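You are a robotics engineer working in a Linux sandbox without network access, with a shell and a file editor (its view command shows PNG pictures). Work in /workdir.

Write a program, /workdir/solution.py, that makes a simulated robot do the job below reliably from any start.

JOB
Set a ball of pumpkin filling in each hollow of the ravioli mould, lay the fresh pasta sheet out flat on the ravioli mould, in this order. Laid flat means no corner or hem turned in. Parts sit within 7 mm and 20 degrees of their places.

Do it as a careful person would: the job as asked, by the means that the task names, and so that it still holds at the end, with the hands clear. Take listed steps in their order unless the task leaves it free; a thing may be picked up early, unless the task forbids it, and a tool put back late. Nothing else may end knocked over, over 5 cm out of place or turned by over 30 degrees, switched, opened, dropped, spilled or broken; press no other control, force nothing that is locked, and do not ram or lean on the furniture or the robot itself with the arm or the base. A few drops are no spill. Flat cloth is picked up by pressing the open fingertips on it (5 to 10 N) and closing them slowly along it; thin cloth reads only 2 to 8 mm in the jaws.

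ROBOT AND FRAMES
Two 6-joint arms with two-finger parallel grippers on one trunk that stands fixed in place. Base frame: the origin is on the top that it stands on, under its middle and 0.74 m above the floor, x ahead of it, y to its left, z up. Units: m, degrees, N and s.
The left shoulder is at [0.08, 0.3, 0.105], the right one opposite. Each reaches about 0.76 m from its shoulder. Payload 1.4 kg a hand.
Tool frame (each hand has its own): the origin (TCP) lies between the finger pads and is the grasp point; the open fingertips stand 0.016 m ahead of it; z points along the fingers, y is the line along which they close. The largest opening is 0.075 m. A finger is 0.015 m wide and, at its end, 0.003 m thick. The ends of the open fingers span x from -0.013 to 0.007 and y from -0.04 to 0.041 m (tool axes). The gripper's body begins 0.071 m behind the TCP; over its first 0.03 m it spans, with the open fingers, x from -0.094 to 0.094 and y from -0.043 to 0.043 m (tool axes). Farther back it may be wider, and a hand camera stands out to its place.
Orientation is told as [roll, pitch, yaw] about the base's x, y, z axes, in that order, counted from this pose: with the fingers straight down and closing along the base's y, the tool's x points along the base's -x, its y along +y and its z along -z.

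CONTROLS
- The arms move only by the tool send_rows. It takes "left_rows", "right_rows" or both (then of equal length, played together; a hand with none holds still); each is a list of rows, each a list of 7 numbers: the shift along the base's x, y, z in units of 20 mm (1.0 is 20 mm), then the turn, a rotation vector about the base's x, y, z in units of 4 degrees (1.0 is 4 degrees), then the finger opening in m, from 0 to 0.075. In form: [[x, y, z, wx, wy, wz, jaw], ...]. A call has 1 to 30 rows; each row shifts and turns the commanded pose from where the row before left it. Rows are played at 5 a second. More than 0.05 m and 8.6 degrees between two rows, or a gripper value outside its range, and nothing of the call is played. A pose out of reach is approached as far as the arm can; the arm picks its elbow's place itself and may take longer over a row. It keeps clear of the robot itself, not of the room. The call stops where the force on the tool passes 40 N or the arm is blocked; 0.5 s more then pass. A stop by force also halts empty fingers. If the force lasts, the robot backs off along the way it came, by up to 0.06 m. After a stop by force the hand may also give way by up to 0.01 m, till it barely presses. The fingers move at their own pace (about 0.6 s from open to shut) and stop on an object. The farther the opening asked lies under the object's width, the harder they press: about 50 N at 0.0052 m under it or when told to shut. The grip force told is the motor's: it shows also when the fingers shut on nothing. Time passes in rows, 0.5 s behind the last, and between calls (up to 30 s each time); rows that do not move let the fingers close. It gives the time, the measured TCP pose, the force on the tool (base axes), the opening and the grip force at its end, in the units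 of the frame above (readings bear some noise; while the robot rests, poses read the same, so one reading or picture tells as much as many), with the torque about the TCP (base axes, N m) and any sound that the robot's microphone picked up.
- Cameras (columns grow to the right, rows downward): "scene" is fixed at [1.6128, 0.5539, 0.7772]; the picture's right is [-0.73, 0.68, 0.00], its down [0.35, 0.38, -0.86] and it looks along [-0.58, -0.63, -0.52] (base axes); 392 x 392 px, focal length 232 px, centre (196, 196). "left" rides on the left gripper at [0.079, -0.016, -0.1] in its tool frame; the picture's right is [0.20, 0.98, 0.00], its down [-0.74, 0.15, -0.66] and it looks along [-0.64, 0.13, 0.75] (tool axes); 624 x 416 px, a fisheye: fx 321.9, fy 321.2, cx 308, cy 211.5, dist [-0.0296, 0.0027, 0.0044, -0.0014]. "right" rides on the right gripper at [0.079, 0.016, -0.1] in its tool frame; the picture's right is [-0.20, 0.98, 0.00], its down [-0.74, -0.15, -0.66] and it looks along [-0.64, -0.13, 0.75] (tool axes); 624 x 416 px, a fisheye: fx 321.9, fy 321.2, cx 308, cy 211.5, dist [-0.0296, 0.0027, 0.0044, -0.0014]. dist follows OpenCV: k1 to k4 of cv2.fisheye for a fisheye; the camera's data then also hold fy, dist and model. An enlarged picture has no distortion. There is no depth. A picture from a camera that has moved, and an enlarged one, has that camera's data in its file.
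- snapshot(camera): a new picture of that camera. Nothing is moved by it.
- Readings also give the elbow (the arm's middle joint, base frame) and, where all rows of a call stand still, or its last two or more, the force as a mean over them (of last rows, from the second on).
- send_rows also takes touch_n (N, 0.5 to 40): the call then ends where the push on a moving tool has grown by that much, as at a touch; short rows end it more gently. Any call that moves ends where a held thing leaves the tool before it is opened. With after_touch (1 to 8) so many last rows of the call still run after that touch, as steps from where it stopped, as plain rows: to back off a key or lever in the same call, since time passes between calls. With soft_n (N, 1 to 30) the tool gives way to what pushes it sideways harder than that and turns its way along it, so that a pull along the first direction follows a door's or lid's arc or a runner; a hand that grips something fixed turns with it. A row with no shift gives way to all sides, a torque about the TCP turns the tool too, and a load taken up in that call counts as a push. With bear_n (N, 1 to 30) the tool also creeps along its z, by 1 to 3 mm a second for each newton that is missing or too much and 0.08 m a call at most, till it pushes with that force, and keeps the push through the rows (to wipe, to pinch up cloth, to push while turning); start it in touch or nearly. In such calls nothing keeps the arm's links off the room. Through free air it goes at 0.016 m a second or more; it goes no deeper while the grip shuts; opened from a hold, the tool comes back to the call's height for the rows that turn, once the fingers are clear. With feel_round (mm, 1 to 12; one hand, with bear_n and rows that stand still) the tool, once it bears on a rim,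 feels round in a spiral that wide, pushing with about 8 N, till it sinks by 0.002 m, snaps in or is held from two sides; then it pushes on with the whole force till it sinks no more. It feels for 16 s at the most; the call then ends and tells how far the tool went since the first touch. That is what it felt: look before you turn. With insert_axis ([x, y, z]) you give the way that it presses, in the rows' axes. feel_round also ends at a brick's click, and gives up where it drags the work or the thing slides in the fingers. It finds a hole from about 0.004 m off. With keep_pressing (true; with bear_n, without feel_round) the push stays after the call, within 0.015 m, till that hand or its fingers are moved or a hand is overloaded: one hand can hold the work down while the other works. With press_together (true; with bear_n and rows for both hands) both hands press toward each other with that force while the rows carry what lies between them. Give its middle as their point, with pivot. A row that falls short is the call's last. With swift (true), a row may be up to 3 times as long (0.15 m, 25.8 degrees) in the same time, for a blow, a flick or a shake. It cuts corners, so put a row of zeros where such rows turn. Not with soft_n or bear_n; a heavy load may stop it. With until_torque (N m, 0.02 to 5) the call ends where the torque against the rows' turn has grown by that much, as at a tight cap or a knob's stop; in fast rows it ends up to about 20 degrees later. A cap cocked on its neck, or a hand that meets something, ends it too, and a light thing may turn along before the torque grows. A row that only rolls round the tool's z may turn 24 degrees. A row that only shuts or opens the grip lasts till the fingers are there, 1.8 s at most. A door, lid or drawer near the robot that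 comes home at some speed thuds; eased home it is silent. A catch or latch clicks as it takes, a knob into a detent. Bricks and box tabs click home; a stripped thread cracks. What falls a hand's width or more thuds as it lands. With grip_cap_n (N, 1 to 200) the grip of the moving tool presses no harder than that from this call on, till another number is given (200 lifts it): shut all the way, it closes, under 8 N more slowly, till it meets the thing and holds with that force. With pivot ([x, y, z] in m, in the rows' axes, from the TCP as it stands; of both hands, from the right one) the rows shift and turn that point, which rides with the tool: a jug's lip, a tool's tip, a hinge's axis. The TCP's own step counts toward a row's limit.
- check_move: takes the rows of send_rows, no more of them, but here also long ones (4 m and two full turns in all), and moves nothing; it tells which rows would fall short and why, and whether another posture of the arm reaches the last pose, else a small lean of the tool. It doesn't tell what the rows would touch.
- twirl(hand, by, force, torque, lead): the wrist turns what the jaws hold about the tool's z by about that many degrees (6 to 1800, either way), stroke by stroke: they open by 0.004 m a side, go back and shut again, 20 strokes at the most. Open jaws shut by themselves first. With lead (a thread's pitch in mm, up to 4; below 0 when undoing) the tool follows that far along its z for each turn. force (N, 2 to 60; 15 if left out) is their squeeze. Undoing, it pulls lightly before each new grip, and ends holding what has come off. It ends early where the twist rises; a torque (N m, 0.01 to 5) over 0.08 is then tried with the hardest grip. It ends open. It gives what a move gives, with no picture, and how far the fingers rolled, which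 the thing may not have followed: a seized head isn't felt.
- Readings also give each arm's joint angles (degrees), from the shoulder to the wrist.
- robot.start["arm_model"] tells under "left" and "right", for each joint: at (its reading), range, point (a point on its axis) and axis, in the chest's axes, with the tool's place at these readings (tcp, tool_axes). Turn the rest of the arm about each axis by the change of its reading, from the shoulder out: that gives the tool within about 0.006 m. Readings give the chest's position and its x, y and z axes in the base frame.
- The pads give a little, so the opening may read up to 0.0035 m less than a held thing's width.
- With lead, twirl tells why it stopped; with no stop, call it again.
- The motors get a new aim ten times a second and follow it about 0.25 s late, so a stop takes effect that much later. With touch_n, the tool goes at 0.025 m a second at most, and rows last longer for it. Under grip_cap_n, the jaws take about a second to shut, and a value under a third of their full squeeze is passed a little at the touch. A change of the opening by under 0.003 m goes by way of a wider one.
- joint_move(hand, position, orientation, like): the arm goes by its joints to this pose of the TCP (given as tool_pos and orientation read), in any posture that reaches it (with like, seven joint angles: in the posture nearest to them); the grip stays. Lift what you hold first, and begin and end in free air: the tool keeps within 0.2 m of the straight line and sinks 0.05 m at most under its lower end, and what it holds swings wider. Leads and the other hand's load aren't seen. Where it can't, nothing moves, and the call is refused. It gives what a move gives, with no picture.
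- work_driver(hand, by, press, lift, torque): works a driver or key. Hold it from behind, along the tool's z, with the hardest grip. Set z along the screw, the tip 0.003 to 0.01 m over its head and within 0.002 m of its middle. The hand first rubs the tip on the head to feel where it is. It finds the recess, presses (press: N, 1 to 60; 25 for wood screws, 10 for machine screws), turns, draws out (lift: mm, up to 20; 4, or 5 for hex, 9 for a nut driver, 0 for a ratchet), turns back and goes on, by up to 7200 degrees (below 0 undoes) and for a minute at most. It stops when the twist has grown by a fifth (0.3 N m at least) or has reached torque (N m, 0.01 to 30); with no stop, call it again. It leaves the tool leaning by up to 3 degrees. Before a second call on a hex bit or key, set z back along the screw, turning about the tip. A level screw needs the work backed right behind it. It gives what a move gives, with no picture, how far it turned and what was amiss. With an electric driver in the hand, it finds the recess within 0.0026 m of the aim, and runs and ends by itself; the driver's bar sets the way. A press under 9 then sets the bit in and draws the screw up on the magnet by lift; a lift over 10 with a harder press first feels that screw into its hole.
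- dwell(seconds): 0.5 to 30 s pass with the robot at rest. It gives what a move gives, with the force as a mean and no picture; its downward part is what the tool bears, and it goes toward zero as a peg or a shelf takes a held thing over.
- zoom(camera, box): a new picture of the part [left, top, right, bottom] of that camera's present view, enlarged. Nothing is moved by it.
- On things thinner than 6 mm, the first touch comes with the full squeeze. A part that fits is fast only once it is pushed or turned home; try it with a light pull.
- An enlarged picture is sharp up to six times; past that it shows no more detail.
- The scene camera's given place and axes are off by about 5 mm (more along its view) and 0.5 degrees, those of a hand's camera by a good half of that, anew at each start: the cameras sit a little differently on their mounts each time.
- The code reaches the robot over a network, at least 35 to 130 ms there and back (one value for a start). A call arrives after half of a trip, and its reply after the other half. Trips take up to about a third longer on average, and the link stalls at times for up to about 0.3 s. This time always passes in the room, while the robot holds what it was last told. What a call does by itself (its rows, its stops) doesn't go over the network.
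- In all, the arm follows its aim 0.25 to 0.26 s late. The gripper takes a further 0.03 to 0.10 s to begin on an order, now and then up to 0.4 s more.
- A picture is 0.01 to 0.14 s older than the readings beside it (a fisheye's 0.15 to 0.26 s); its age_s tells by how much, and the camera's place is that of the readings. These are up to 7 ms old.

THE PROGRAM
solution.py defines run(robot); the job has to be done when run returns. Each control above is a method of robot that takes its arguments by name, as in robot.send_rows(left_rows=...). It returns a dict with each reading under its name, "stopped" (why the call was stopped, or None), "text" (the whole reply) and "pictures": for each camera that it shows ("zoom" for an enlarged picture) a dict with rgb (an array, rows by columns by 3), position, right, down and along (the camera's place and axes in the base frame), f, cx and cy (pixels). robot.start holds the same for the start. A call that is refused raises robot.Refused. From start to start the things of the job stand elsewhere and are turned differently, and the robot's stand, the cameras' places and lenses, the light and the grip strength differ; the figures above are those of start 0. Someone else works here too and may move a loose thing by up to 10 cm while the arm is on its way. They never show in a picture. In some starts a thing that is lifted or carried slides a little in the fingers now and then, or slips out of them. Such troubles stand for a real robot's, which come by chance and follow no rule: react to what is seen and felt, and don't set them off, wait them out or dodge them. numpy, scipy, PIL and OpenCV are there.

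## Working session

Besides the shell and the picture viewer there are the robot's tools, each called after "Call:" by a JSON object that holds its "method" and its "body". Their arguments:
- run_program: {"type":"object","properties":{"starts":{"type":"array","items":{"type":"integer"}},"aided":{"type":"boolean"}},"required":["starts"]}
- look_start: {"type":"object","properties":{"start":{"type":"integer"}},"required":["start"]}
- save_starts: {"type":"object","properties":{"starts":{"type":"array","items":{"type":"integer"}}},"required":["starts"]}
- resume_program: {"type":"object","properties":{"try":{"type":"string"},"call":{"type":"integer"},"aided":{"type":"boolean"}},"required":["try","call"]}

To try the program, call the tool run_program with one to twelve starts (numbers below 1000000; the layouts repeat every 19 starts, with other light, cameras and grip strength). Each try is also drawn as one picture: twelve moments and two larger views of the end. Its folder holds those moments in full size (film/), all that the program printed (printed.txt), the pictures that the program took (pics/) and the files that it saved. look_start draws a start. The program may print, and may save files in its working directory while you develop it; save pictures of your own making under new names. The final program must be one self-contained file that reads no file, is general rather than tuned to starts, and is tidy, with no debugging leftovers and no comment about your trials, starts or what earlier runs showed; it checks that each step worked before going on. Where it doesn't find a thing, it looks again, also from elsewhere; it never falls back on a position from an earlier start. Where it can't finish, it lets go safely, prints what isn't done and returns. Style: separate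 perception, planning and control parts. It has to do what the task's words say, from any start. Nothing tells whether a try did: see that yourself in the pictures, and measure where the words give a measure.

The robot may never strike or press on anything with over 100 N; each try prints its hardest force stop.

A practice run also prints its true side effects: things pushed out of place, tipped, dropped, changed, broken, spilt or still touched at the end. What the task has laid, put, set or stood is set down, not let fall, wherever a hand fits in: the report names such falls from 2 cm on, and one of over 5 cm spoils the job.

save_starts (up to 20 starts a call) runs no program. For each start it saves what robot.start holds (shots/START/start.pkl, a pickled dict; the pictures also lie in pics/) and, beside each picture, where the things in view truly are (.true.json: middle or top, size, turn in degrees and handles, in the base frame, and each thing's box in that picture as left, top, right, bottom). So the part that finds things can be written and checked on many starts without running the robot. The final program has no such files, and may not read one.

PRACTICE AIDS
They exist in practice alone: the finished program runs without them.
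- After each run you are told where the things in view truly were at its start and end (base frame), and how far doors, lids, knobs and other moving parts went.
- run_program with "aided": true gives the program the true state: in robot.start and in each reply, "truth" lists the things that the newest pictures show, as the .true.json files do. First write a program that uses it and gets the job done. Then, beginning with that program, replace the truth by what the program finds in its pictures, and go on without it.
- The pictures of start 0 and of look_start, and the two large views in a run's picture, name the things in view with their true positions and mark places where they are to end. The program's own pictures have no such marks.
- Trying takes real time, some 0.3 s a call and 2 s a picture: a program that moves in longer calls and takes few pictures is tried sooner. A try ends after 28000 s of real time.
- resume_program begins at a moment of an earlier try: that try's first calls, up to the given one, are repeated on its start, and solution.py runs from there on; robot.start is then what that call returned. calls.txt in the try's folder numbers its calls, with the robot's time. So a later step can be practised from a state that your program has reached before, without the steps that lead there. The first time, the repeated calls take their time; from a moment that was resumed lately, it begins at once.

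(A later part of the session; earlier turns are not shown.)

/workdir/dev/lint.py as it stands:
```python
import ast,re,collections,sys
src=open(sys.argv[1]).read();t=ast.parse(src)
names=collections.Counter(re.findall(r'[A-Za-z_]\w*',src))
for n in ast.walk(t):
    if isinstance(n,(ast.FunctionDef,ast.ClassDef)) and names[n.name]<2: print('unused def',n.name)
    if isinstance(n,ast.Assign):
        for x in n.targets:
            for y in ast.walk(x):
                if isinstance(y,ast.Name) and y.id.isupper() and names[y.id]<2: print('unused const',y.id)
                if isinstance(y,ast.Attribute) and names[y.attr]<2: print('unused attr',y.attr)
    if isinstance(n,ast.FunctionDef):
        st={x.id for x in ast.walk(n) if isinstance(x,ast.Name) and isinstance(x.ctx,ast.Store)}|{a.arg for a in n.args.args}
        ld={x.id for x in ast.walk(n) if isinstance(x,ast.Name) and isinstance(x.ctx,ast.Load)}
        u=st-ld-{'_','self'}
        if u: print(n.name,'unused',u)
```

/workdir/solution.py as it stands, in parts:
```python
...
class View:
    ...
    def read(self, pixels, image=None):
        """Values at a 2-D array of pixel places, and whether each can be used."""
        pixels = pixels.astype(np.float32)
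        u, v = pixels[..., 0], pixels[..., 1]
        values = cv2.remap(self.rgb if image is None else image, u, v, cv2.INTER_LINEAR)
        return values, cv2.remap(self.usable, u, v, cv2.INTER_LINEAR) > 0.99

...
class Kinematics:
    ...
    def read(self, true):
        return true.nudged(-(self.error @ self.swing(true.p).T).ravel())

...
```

View /workdir/pics/m.png

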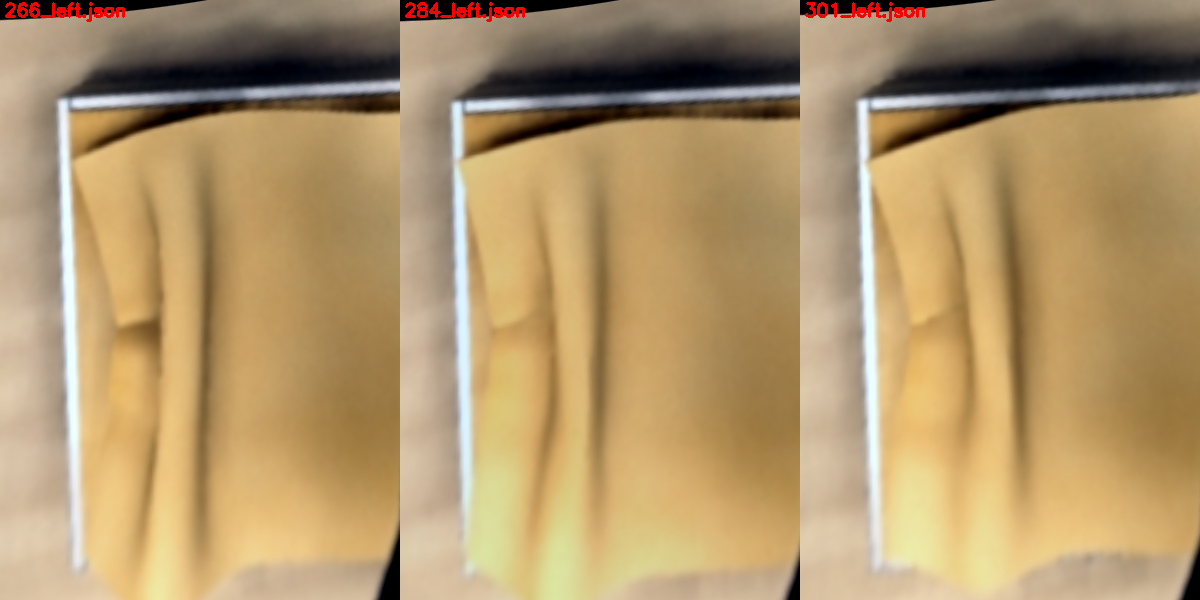

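Call:
{"method": "run_program", "body": {"starts": [380000,380002,380003,380016,570000,570002,570003,570016,760006,760011,760012,760017]}}

```text
start 380000: the program ran to its end; ended at 258 s after 228 calls; force stops 0; side effects: none; picture: runs/065_start380000/film.png
truly, at the start (base frame, m): ravioli mould middle [0.407, 0.087, 0.013], turned 40.0 degrees; fresh pasta sheet middle [0.596, 0.286, 0.023], its own corners [[0.577, 0.172, 0.026], [0.704, 0.307, 0.001], [0.618, 0.396, 0.03], [0.488, 0.267, 0.026]], 99% lying open; ravioli mould top [0.407, 0.087, 0.026], turned 40.0 degrees; pasta board middle [0.566, 0.305, 0.014], turned 81.0 degrees; white platter middle [0.169, -0.124, 0.006], turned 46.0 degrees
truly, at the end (base frame, m): ravioli mould middle [0.407, 0.087, 0.013], turned 40.0 degrees; pumpkin filling ball middle [0.474, 0.103, 0.021], turned 106.0 degrees; pumpkin filling ball middle [0.429, 0.063, 0.021], turned 44.0 degrees; pumpkin filling ball middle [0.433, 0.151, 0.021], turned -72.0 degrees; pumpkin filling ball middle [0.381, 0.024, 0.021], turned -5.0 degrees; pumpkin filling ball middle [0.387, 0.111, 0.021], turned -122.0 degrees; pumpkin filling ball middle [0.337, 0.071, 0.021], turned 75.0 degrees; fresh pasta sheet middle [0.405, 0.088, 0.032], its own corners [[0.368, -0.021, 0.026], [0.519, 0.092, 0.026], [0.441, 0.193, 0.029], [0.295, 0.083, 0.027]], 100% lying open; ravioli mould top [0.407, 0.087, 0.026], turned 40.0 degrees; white platter middle [0.169, -0.124, 0.006], turned 46.0 degrees

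start 380002: the program ran to its end; ended at 318 s after 296 calls; force stops 0; side effects: none; picture: runs/065_start380002/film.png
truly, at the start (base frame, m): ravioli mould middle [0.4, 0.122, 0.013], turned 49.0 degrees; pumpkin filling ball middle [0.254, -0.11, 0.018], turned -117.0 degrees; fresh pasta sheet middle [0.597, 0.287, 0.024], its own corners [[0.573, 0.178, 0.001], [0.707, 0.312, 0.01], [0.617, 0.396, 0.029], [0.487, 0.265, 0.029]], 99% lying open; ravioli mould top [0.4, 0.122, 0.026], turned 49.0 degrees; pasta board middle [0.587, 0.313, 0.014], turned 37.0 degrees; white platter middle [0.18, -0.131, 0.006], turned 45.0 degrees
truly, at the end (base frame, m): ravioli mould middle [0.4, 0.122, 0.013], turned 49.0 degrees; pumpkin filling ball middle [0.464, 0.148, 0.021], turned 109.0 degrees; pumpkin filling ball middle [0.423, 0.099, 0.021], turned -13.0 degrees; pumpkin filling ball middle [0.418, 0.189, 0.021], turned -69.0 degrees; pumpkin filling ball middle [0.383, 0.054, 0.021], turned 35.0 degrees; pumpkin filling ball middle [0.377, 0.144, 0.021], turned -64.0 degrees; pumpkin filling ball middle [0.331, 0.093, 0.021], turned 64.0 degrees; fresh pasta sheet middle [0.397, 0.119, 0.032], its own corners [[0.378, 0.006, 0.026], [0.509, 0.142, 0.026], [0.415, 0.228, 0.03], [0.289, 0.098, 0.027]], 100% lying open; ravioli mould top [0.4, 0.122, 0.026], turned 49.0 degrees; white platter middle [0.18, -0.131, 0.006], turned 45.0 degrees

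start 380003: the program ran to its end; ended at 371 s after 349 calls; force stops 0; side effects: none; picture: runs/065_start380003/film.png
truly, at the start (base frame, m): ravioli mould middle [0.387, 0.072, 0.013], turned 50.0 degrees; pumpkin filling ball middle [0.254, -0.11, 0.018], turned -117.0 degrees; fresh pasta sheet middle [0.597, 0.286, 0.024], its own corners [[0.575, 0.178, 0.001], [0.711, 0.307, 0.023], [0.617, 0.395, 0.029], [0.49, 0.266, 0.015]], 99% lying open; ravioli mould top [0.387, 0.072, 0.026], turned 50.0 degrees; pasta board middle [0.615, 0.325, 0.014], turned 30.0 degrees; white platter middle [0.18, -0.131, 0.006], turned 45.0 degrees
truly, at the end (base frame, m): ravioli mould middle [0.386, 0.072, 0.013], turned 50.0 degrees; pumpkin filling ball middle [0.45, 0.101, 0.021], turned 103.0 degrees; pumpkin filling ball middle [0.41, 0.052, 0.021], turned 29.0 degrees; pumpkin filling ball middle [0.404, 0.139, 0.021], turned -77.0 degrees; pumpkin filling ball middle [0.371, 0.004, 0.021], turned 21.0 degrees; pumpkin filling ball middle [0.363, 0.092, 0.021], turned -129.0 degrees; pumpkin filling ball middle [0.322, 0.045, 0.021], turned 67.0 degrees; fresh pasta sheet middle [0.386, 0.07, 0.032], its own corners [[0.375, -0.042, 0.027], [0.495, 0.103, 0.027], [0.393, 0.18, 0.027], [0.283, 0.043, 0.027]], 99% lying open; ravioli mould top [0.386, 0.072, 0.026], turned 50.0 degrees; white platter middle [0.18, -0.131, 0.006], turned 45.0 degrees

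start 380016: the program ran to its end; ended at 390 s after 345 calls; force stops 0; side effects: none; picture: runs/065_start380016/film.png
truly, at the start (base frame, m): ravioli mould middle [0.411, 0.093, 0.013], turned 28.0 degrees; pumpkin filling ball middle [0.246, -0.094, 0.018], turned -112.0 degrees; fresh pasta sheet middle [0.597, 0.287, 0.027], its own corners [[0.573, 0.18, 0.001], [0.711, 0.307, 0.029], [0.618, 0.394, 0.017], [0.487, 0.266, 0.028]], 100% lying open; ravioli mould top [0.411, 0.093, 0.026], turned 28.0 degrees; pasta board middle [0.607, 0.298, 0.014], turned 29.0 degrees; white platter middle [0.175, -0.122, 0.006], turned 51.0 degrees
truly, at the end (base frame, m): ravioli mould middle [0.411, 0.093, 0.013], turned 28.0 degrees; pumpkin filling ball middle [0.479, 0.093, 0.021], turned 106.0 degrees; pumpkin filling ball middle [0.426, 0.066, 0.021], turned 79.0 degrees; pumpkin filling ball middle [0.396, 0.12, 0.021], turned -66.0 degrees; pumpkin filling ball middle [0.452, 0.149, 0.021], turned 18.0 degrees; pumpkin filling ball middle [0.37, 0.037, 0.021], turned -99.0 degrees; pumpkin filling ball middle [0.339, 0.091, 0.021], turned 75.0 degrees; fresh pasta sheet middle [0.414, 0.092, 0.032], its own corners [[0.352, -0.004, 0.027], [0.525, 0.071, 0.025], [0.471, 0.187, 0.03], [0.306, 0.112, 0.027]], 100% lying open; ravioli mould top [0.411, 0.093, 0.026], turned 28.0 degrees

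start 570000: the program ran to its end; ended at 274 s after 249 calls; force stops 0; side effects: none; picture: runs/065_start570000/film.png
truly, at the start (base frame, m): ravioli mould middle [0.407, 0.087, 0.013], turned 40.0 degrees; pumpkin filling ball middle [0.243, -0.103, 0.018], turned -117.0 degrees; fresh pasta sheet middle [0.596, 0.286, 0.023], its own corners [[0.577, 0.172, 0.026], [0.704, 0.307, 0.001], [0.618, 0.396, 0.03], [0.488, 0.267, 0.026]], 99% lying open; ravioli mould top [0.407, 0.087, 0.026], turned 40.0 degrees; pasta board middle [0.566, 0.305, 0.014], turned 81.0 degrees; white platter middle [0.169, -0.124, 0.006], turned 46.0 degrees
truly, at the end (base frame, m): ravioli mould middle [0.407, 0.087, 0.013], turned 40.0 degrees; pumpkin filling ball middle [0.474, 0.105, 0.021], turned 107.0 degrees; pumpkin filling ball middle [0.428, 0.064, 0.021], turned 42.0 degrees; pumpkin filling ball middle [0.437, 0.152, 0.021], turned -72.0 degrees; pumpkin filling ball middle [0.382, 0.023, 0.021], turned -5.0 degrees; pumpkin filling ball middle [0.387, 0.111, 0.021], turned -123.0 degrees; pumpkin filling ball middle [0.338, 0.07, 0.021], turned 73.0 degrees; fresh pasta sheet middle [0.408, 0.089, 0.032], its own corners [[0.376, -0.02, 0.027], [0.521, 0.099, 0.027], [0.437, 0.195, 0.029], [0.299, 0.079, 0.027]], 100% lying open; ravioli mould top [0.407, 0.087, 0.026], turned 40.0 degrees; white platter middle [0.169, -0.124, 0.006], turned 46.0 degrees

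start 570002: the program ran to its end; ended at 270 s after 243 calls; force stops 0; side effects: none; picture: runs/065_start570002/film.png
truly, at the start (base frame, m): ravioli mould middle [0.4, 0.122, 0.013], turned 49.0 degrees; pumpkin filling ball middle [0.254, -0.11, 0.018], turned -117.0 degrees; fresh pasta sheet middle [0.597, 0.287, 0.024], its own corners [[0.573, 0.178, 0.001], [0.707, 0.312, 0.01], [0.617, 0.396, 0.029], [0.487, 0.265, 0.029]], 99% lying open; ravioli mould top [0.4, 0.122, 0.026], turned 49.0 degrees; pasta board middle [0.587, 0.313, 0.014], turned 37.0 degrees; white platter middle [0.18, -0.131, 0.006], turned 45.0 degrees
truly, at the end (base frame, m): ravioli mould middle [0.4, 0.122, 0.013], turned 49.0 degrees; pumpkin filling ball middle [0.465, 0.148, 0.021], turned 119.0 degrees; pumpkin filling ball middle [0.423, 0.103, 0.021], turned 77.0 degrees; pumpkin filling ball middle [0.417, 0.189, 0.021], turned -11.0 degrees; pumpkin filling ball middle [0.384, 0.054, 0.021], turned 28.0 degrees; pumpkin filling ball middle [0.376, 0.142, 0.021], turned -121.0 degrees; pumpkin filling ball middle [0.334, 0.093, 0.021], turned 106.0 degrees; fresh pasta sheet middle [0.402, 0.122, 0.032], its own corners [[0.385, 0.009, 0.027], [0.513, 0.147, 0.026], [0.417, 0.231, 0.029], [0.295, 0.097, 0.027]], 100% lying open; ravioli mould top [0.4, 0.122, 0.026], turned 49.0 degrees; white platter middle [0.18, -0.131, 0.006], turned 45.0 degrees

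start 570003: the program ran to its end; ended at 301 s after 259 calls; force stops 0; side effects: none; picture: runs/065_start570003/film.png
truly, at the start (base frame, m): ravioli mould middle [0.387, 0.072, 0.013], turned 50.0 degrees; pumpkin filling ball middle [0.254, -0.11, 0.018], turned -117.0 degrees; fresh pasta sheet middle [0.597, 0.286, 0.024], its own corners [[0.575, 0.178, 0.001], [0.711, 0.307, 0.023], [0.617, 0.395, 0.029], [0.49, 0.266, 0.015]], 99% lying open; ravioli mould top [0.387, 0.072, 0.026], turned 50.0 degrees; pasta board middle [0.615, 0.325, 0.014], turned 30.0 degrees; white platter middle [0.18, -0.131, 0.006], turned 45.0 degrees
truly, at the end (base frame, m): ravioli mould middle [0.386, 0.072, 0.013], turned 50.0 degrees; pumpkin filling ball middle [0.451, 0.099, 0.021], turned 106.0 degrees; pumpkin filling ball middle [0.411, 0.051, 0.021], turned 39.0 degrees; pumpkin filling ball middle [0.404, 0.14, 0.021], turned -76.0 degrees; pumpkin filling ball middle [0.37, 0.003, 0.021], turned -10.0 degrees; pumpkin filling ball middle [0.363, 0.092, 0.021], turned -126.0 degrees; pumpkin filling ball middle [0.323, 0.046, 0.021], turned 69.0 degrees; fresh pasta sheet middle [0.386, 0.07, 0.032], its own corners [[0.367, -0.04, 0.026], [0.497, 0.093, 0.025], [0.402, 0.179, 0.031], [0.28, 0.051, 0.027]], 98% lying open; ravioli mould top [0.386, 0.072, 0.026], turned 50.0 degrees; white platter middle [0.18, -0.131, 0.006], turned 45.0 degrees

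start 570016: the program ran to its end; ended at 281 s after 254 calls; force stops 0; side effects: none; picture: runs/065_start570016/film.png
truly, at the start (base frame, m): ravioli mould middle [0.411, 0.093, 0.013], turned 28.0 degrees; pumpkin filling ball middle [0.246, -0.094, 0.018], turned -112.0 degrees; fresh pasta sheet middle [0.597, 0.287, 0.027], its own corners [[0.573, 0.18, 0.001], [0.711, 0.307, 0.029], [0.618, 0.394, 0.017], [0.487, 0.266, 0.028]], 100% lying open; ravioli mould top [0.411, 0.093, 0.026], turned 28.0 degrees; pasta board middle [0.607, 0.298, 0.014], turned 29.0 degrees; white platter middle [0.175, -0.122, 0.006], turned 51.0 degrees
truly, at the end (base frame, m): ravioli mould middle [0.411, 0.093, 0.013], turned 28.0 degrees; pumpkin filling ball middle [0.48, 0.094, 0.021], turned 117.0 degrees; pumpkin filling ball middle [0.426, 0.064, 0.021], turned 47.0 degrees; pumpkin filling ball middle [0.452, 0.149, 0.021], turned -69.0 degrees; pumpkin filling ball middle [0.372, 0.036, 0.021], turned 0.0 degrees; pumpkin filling ball middle [0.396, 0.12, 0.021], turned -117.0 degrees; pumpkin filling ball middle [0.341, 0.091, 0.021], turned 81.0 degrees; fresh pasta sheet middle [0.41, 0.093, 0.032], its own corners [[0.355, -0.006, 0.027], [0.522, 0.078, 0.027], [0.461, 0.19, 0.027], [0.303, 0.109, 0.027]], 100% lying open; ravioli mould top [0.411, 0.093, 0.026], turned 28.0 degrees

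start 760006: the program ran to its end; ended at 387 s after 323 calls; force stops 0; side effects: none; picture: runs/065_start760006/film.png
truly, at the start (base frame, m): ravioli mould middle [0.396, 0.1, 0.013], turned 42.0 degrees; pumpkin filling ball middle [0.171, -0.208, 0.018], turned 57.0 degrees; pumpkin filling ball middle [0.21, -0.15, 0.018], turned 10.0 degrees; pumpkin filling ball middle [0.254, -0.1, 0.018], turned -111.0 degrees; pumpkin filling ball middle [0.115, -0.158, 0.018], turned -44.0 degrees; pumpkin filling ball middle [0.151, -0.107, 0.018], turned -165.0 degrees; pumpkin filling ball middle [0.195, -0.056, 0.018], turned 49.0 degrees; fresh pasta sheet middle [0.598, 0.287, 0.024], its own corners [[0.578, 0.18, 0.001], [0.703, 0.309, 0.001], [0.617, 0.396, 0.029], [0.494, 0.266, 0.001]], 98% lying open; ravioli mould top [0.396, 0.1, 0.026], turned 42.0 degrees; pasta board middle [0.615, 0.334, 0.014], turned 76.0 degrees; white platter middle [0.183, -0.129, 0.006], turned 52.0 degrees
truly, at the end (base frame, m): ravioli mould middle [0.396, 0.1, 0.013], turned 42.0 degrees; pumpkin filling ball middle [0.462, 0.119, 0.021], turned 110.0 degrees; pumpkin filling ball middle [0.416, 0.077, 0.021], turned 48.0 degrees; pumpkin filling ball middle [0.421, 0.165, 0.021], turned -68.0 degrees; pumpkin filling ball middle [0.375, 0.123, 0.021], turned -118.0 degrees; pumpkin filling ball middle [0.326, 0.079, 0.021], turned 70.0 degrees; fresh pasta sheet middle [0.395, 0.099, 0.032], its own corners [[0.371, -0.014, 0.027], [0.508, 0.116, 0.027], [0.419, 0.207, 0.027], [0.287, 0.082, 0.027]], 100% lying open; ravioli mould top [0.396, 0.1, 0.026], turned 42.0 degrees; white platter middle [0.183, -0.129, 0.006], turned 52.0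 degrees

start 760011: the program ran to its end; ended at 370 s after 321 calls; force stops 0; side effects: none; picture: runs/065_start760011/film.png
truly, at the start (base frame, m): ravioli mould middle [0.371, 0.086, 0.013], turned 33.0 degrees; pumpkin filling ball middle [0.253, -0.102, 0.018], turned -117.0 degrees; fresh pasta sheet middle [0.596, 0.288, 0.023], its own corners [[0.571, 0.178, 0.001], [0.705, 0.313, 0.001], [0.617, 0.396, 0.029], [0.487, 0.266, 0.026]], 99% lying open; ravioli mould top [0.371, 0.086, 0.026], turned 33.0 degrees; pasta board middle [0.597, 0.33, 0.014], turned 45.0 degrees; white platter middle [0.179, -0.124, 0.006], turned 46.0 degrees
truly, at the end (base frame, m): ravioli mould middle [0.371, 0.086, 0.013], turned 33.0 degrees; pumpkin filling ball middle [0.438, 0.095, 0.021], turned 102.0 degrees; pumpkin filling ball middle [0.389, 0.059, 0.021], turned 39.0 degrees; pumpkin filling ball middle [0.407, 0.145, 0.021], turned -77.0 degrees; pumpkin filling ball middle [0.335, 0.027, 0.021], turned -10.0 degrees; pumpkin filling ball middle [0.303, 0.078, 0.021], turned -141.0 degrees; pumpkin filling ball middle [0.354, 0.112, 0.021], turned 77.0 degrees; fresh pasta sheet middle [0.372, 0.087, 0.032], its own corners [[0.334, -0.021, 0.027], [0.486, 0.092, 0.026], [0.405, 0.192, 0.026], [0.268, 0.088, 0.027]], 99% lying open; ravioli mould top [0.371, 0.086, 0.026], turned 33.0 degrees

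start 760012: the program ran to its end; ended at 298 s after 270 calls; force stops 0; side effects: none; picture: runs/065_start760012/film.png
truly, at the start (base frame, m): ravioli mould middle [0.38, 0.093, 0.013], turned 32.0 degrees; pumpkin filling ball middle [0.25, -0.099, 0.018], turned -114.0 degrees; fresh pasta sheet middle [0.597, 0.287, 0.016], its own corners [[0.576, 0.177, 0.001], [0.71, 0.312, 0.007], [0.617, 0.393, 0.029], [0.487, 0.266, 0.022]], 96% lying open; ravioli mould top [0.38, 0.093, 0.026], turned 32.0 degrees; pasta board middle [0.578, 0.351, 0.014], turned 18.0 degrees; white platter middle [0.177, -0.124, 0.006], turned 49.0 degrees
truly, at the end (base frame, m): ravioli mould middle [0.38, 0.093, 0.013], turned 32.0 degrees; pumpkin filling ball middle [0.449, 0.099, 0.021], turned 106.0 degrees; pumpkin filling ball middle [0.398, 0.066, 0.021], turned 44.0 degrees; pumpkin filling ball middle [0.417, 0.152, 0.021], turned -72.0 degrees; pumpkin filling ball middle [0.344, 0.034, 0.021], turned -37.0 degrees; pumpkin filling ball middle [0.364, 0.12, 0.021], turned -121.0 degrees; pumpkin filling ball middle [0.308, 0.087, 0.021], turned 69.0 degrees; fresh pasta sheet middle [0.381, 0.095, 0.032], its own corners [[0.332, -0.009, 0.027], [0.495, 0.086, 0.027], [0.427, 0.195, 0.029], [0.273, 0.105, 0.027]], 100% lying open; ravioli mould top [0.38, 0.093, 0.026], turned 32.0 degrees

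start 760017: the program ran to its end; ended at 347 s after 331 calls; force stops 0; side effects: none; picture: runs/065_start760017/film.png
truly, at the start (base frame, m): ravioli mould middle [0.388, 0.069, 0.013], turned 29.0 degrees; pumpkin filling ball middle [0.254, -0.12, 0.018], turned -119.0 degrees; fresh pasta sheet middle [0.597, 0.287, 0.023], its own corners [[0.576, 0.18, 0.001], [0.703, 0.305, 0.004], [0.617, 0.395, 0.024], [0.487, 0.265, 0.029]], 99% lying open; ravioli mould top [0.388, 0.069, 0.026], turned 29.0 degrees; pasta board middle [0.558, 0.304, 0.014], turned 14.0 degrees; white platter middle [0.18, -0.138, 0.006], turned 43.0 degrees
truly, at the end (base frame, m): ravioli mould middle [0.388, 0.069, 0.013], turned 29.0 degrees; pumpkin filling ball middle [0.456, 0.072, 0.021], turned 101.0 degrees; pumpkin filling ball middle [0.405, 0.041, 0.021], turned 37.0 degrees; pumpkin filling ball middle [0.427, 0.126, 0.021], turned -79.0 degrees; pumpkin filling ball middle [0.35, 0.012, 0.021], turned 17.0 degrees; pumpkin filling ball middle [0.373, 0.096, 0.021], turned -130.0 degrees; pumpkin filling ball middle [0.319, 0.066, 0.021], turned 64.0 degrees; fresh pasta sheet middle [0.388, 0.069, 0.032], its own corners [[0.333, -0.032, 0.027], [0.501, 0.055, 0.027], [0.44, 0.167, 0.029], [0.278, 0.084, 0.027]], 100% lying open; ravioli mould top [0.388, 0.069, 0.026], turned 29.0 degrees; white platter middle [0.18, -0.138, 0.006], turned 43.0 degrees
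```

```bash
cd /workdir; cat runs/065_*/printed.txt | head -3; cmp solution.py dev/final_v1.py && echo same; python3 dev/endviews.py 065; python3 - <<'E'
import numpy as np
# (start, mould x,y,yaw, sheet x,y, corners c0..c3) in mm from the end reports; then listed balls that lie farthest off
R=[(138,404,93,61,401,93,415,-13,505,136,396,202,302,48),(139,396,100,42,397,99,360,-10,511,105,430,204,288,93),(140,387,77,31,387,77,335,-25,501,66,436,176,281,90),(141,403,80,42,401,77,372,-34,515,90,430,184,291,66),(143,400,97,43,397,96,371,-14,510,110,423,203,288,82),(144,371,86,33,372,86,331,-11,485,85,410,189,264,87),(145,380,93,32,380,91,332,-12,494,84,425,192,272,100),(147,192,179,-86,189,179,112,261,136,79,263,97,240,276),(148,395,79,60,393,79,400,-36,498,125,388,189,292,34),(151,409,84,26,411,84,346,-11,522,59,472,176,303,108),(153,206,220,-95,204,222,151,323,128,136,255,124,277,303),(161,212,207,-80,209,206,125,280,169,100,292,133,248,309),
(1003,395,80,60,395,82,407,-31,497,133,383,192,298,35),(2417,391,91,53,391,91,389,-24,498,129,392,201,287,53),(5150,206,220,-95,203,216,142,313,134,126,262,123,269,303),(7788,388,69,29,386,69,338,-32,499,62,429,169,280,71),(9021,395,79,60,393,78,402,-37,496,127,384,188,295,28),(13579,401,94,39,402,91,360,-15,516,92,440,195,292,89),(24680,409,84,26,407,85,350,-15,520,68,462,181,297,100),(31416,213,207,-80,211,205,129,284,167,100,292,130,254,305),(57721,409,84,26,410,88,349,-6,521,62,470,180,302,108),(141421,391,91,53,389,91,381,-23,497,126,393,201,286,55),(271828,192,179,-86,191,177,118,261,135,79,263,93,245,272),(866025,404,93,61,406,91,418,-17,510,136,400,201,306,47),
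(380000,407,87,40,405,88,368,-21,519,92,441,193,295,83),(380002,400,122,49,397,119,378,6,509,142,415,228,289,98),(380003,386,72,50,386,70,375,-42,495,103,393,180,283,43),(380016,411,93,28,414,92,352,-4,525,71,471,187,306,112),(570000,407,87,40,408,89,376,-20,521,99,437,195,299,79),(570002,400,122,49,402,122,385,9,513,147,417,231,295,97),(570003,386,72,50,386,70,367,-40,497,93,402,179,280,51),(570016,411,93,28,410,93,355,-6,522,78,461,190,303,109),(760006,396,100,42,395,99,371,-14,508,116,419,207,287,82),(760011,371,86,33,372,87,334,-21,486,92,405,192,268,88),(760012,380,93,32,381,95,332,-9,495,86,427,195,273,105),(760017,388,69,29,388,69,333,-32,501,55,440,167,278,84)]
o=[]
for s,mx,my,yaw,sx,sy,*c in R:
    c=np.reshape(c,(4,2));d=c[1]-c[0]+c[2]-c[3];o.append((np.hypot(sx-mx,sy-my),abs((np.degrees(np.arctan2(d[1],d[0]))-yaw+90)%180-90)))
o=np.array(o);print(len(o),'worst offset mm, turn deg',o.max(0).round(1),'mean',o.mean(0).round(1))
E
grep -n -E "debug|TODO|trial|earlier run|open\(|pickle|json" solution.py; grep -n "print(" solution.py; python3 dev/lint.py solution.py
```

```text
same
36 worst offset mm, turn deg [5.  4.4] mean [2.3 2.1]
2005:        print('Not done:', reason)
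```

View /workdir/pics/m.png

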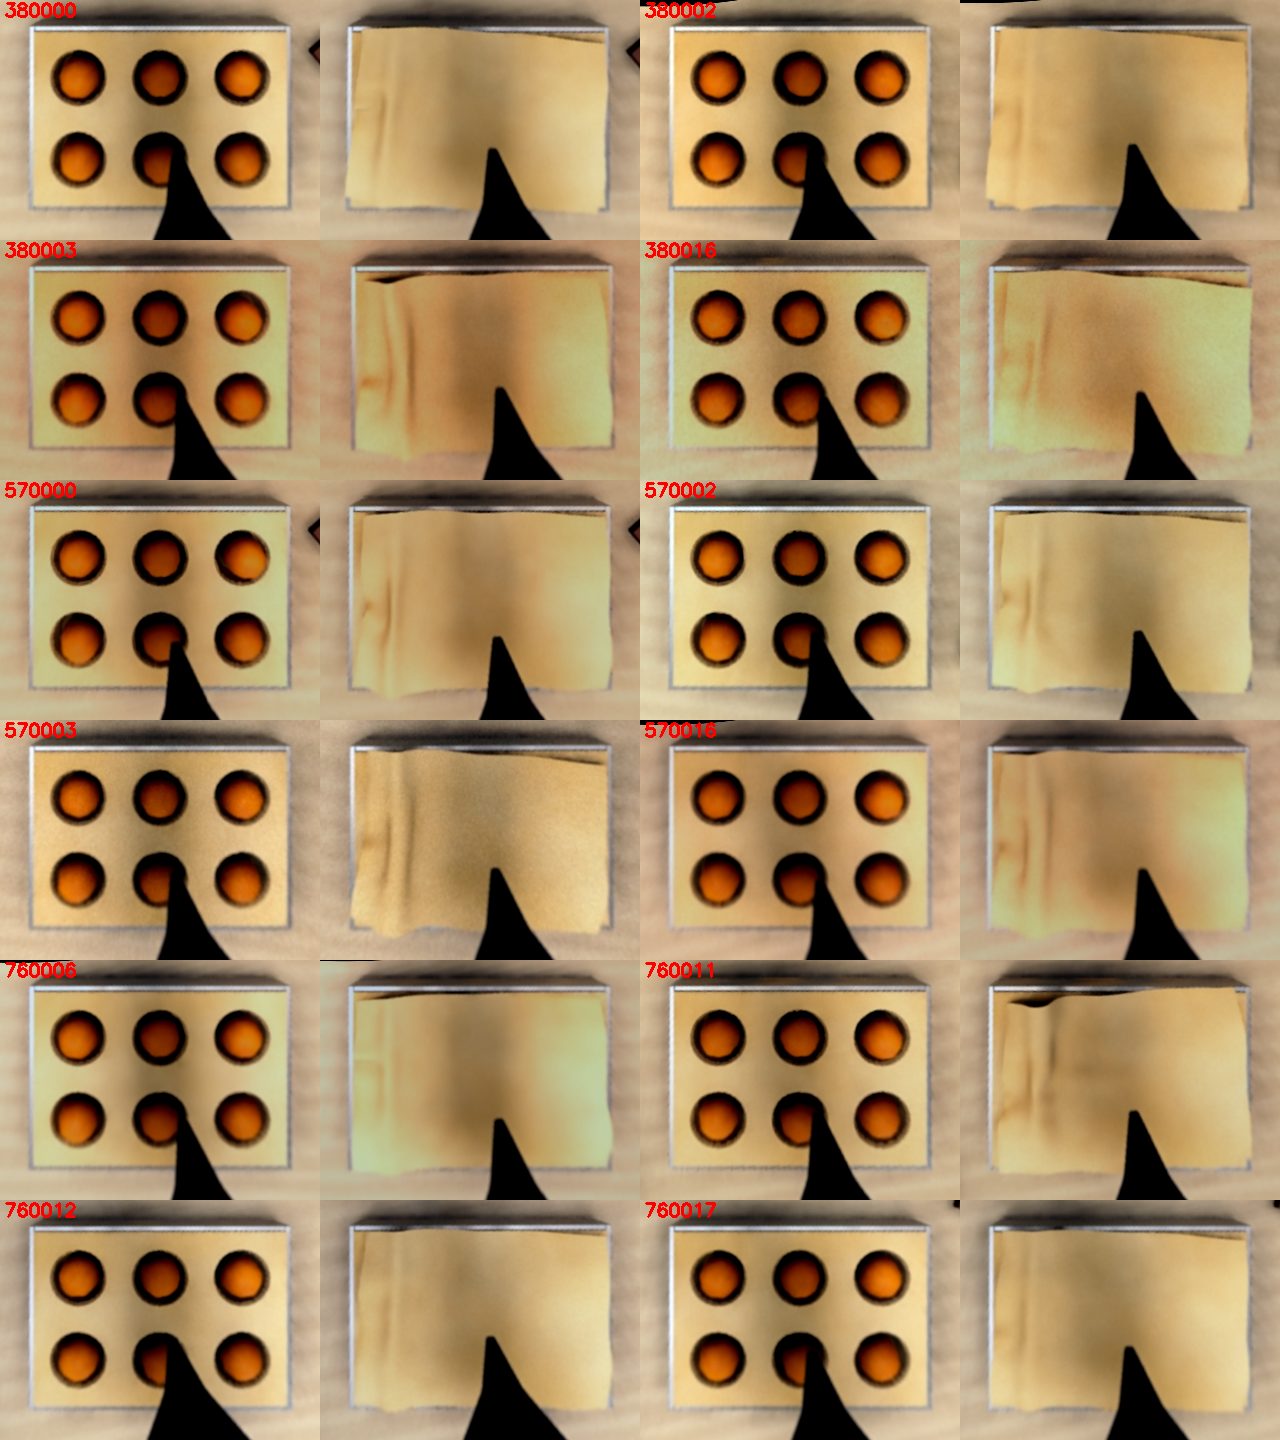

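```bash
cd /workdir && cmp solution.py dev/final_v1.py && echo identical && python3 -c "import ast;ast.parse(open('solution.py').read());print('parses')" && wc -l solution.py && grep -nE "open\(|truth|pickle|imwrite|\.save\(" solution.py | head
```

```text
identical
parses
2006 solution.py
210:        """The same view from a camera that is in truth so much higher."""
```

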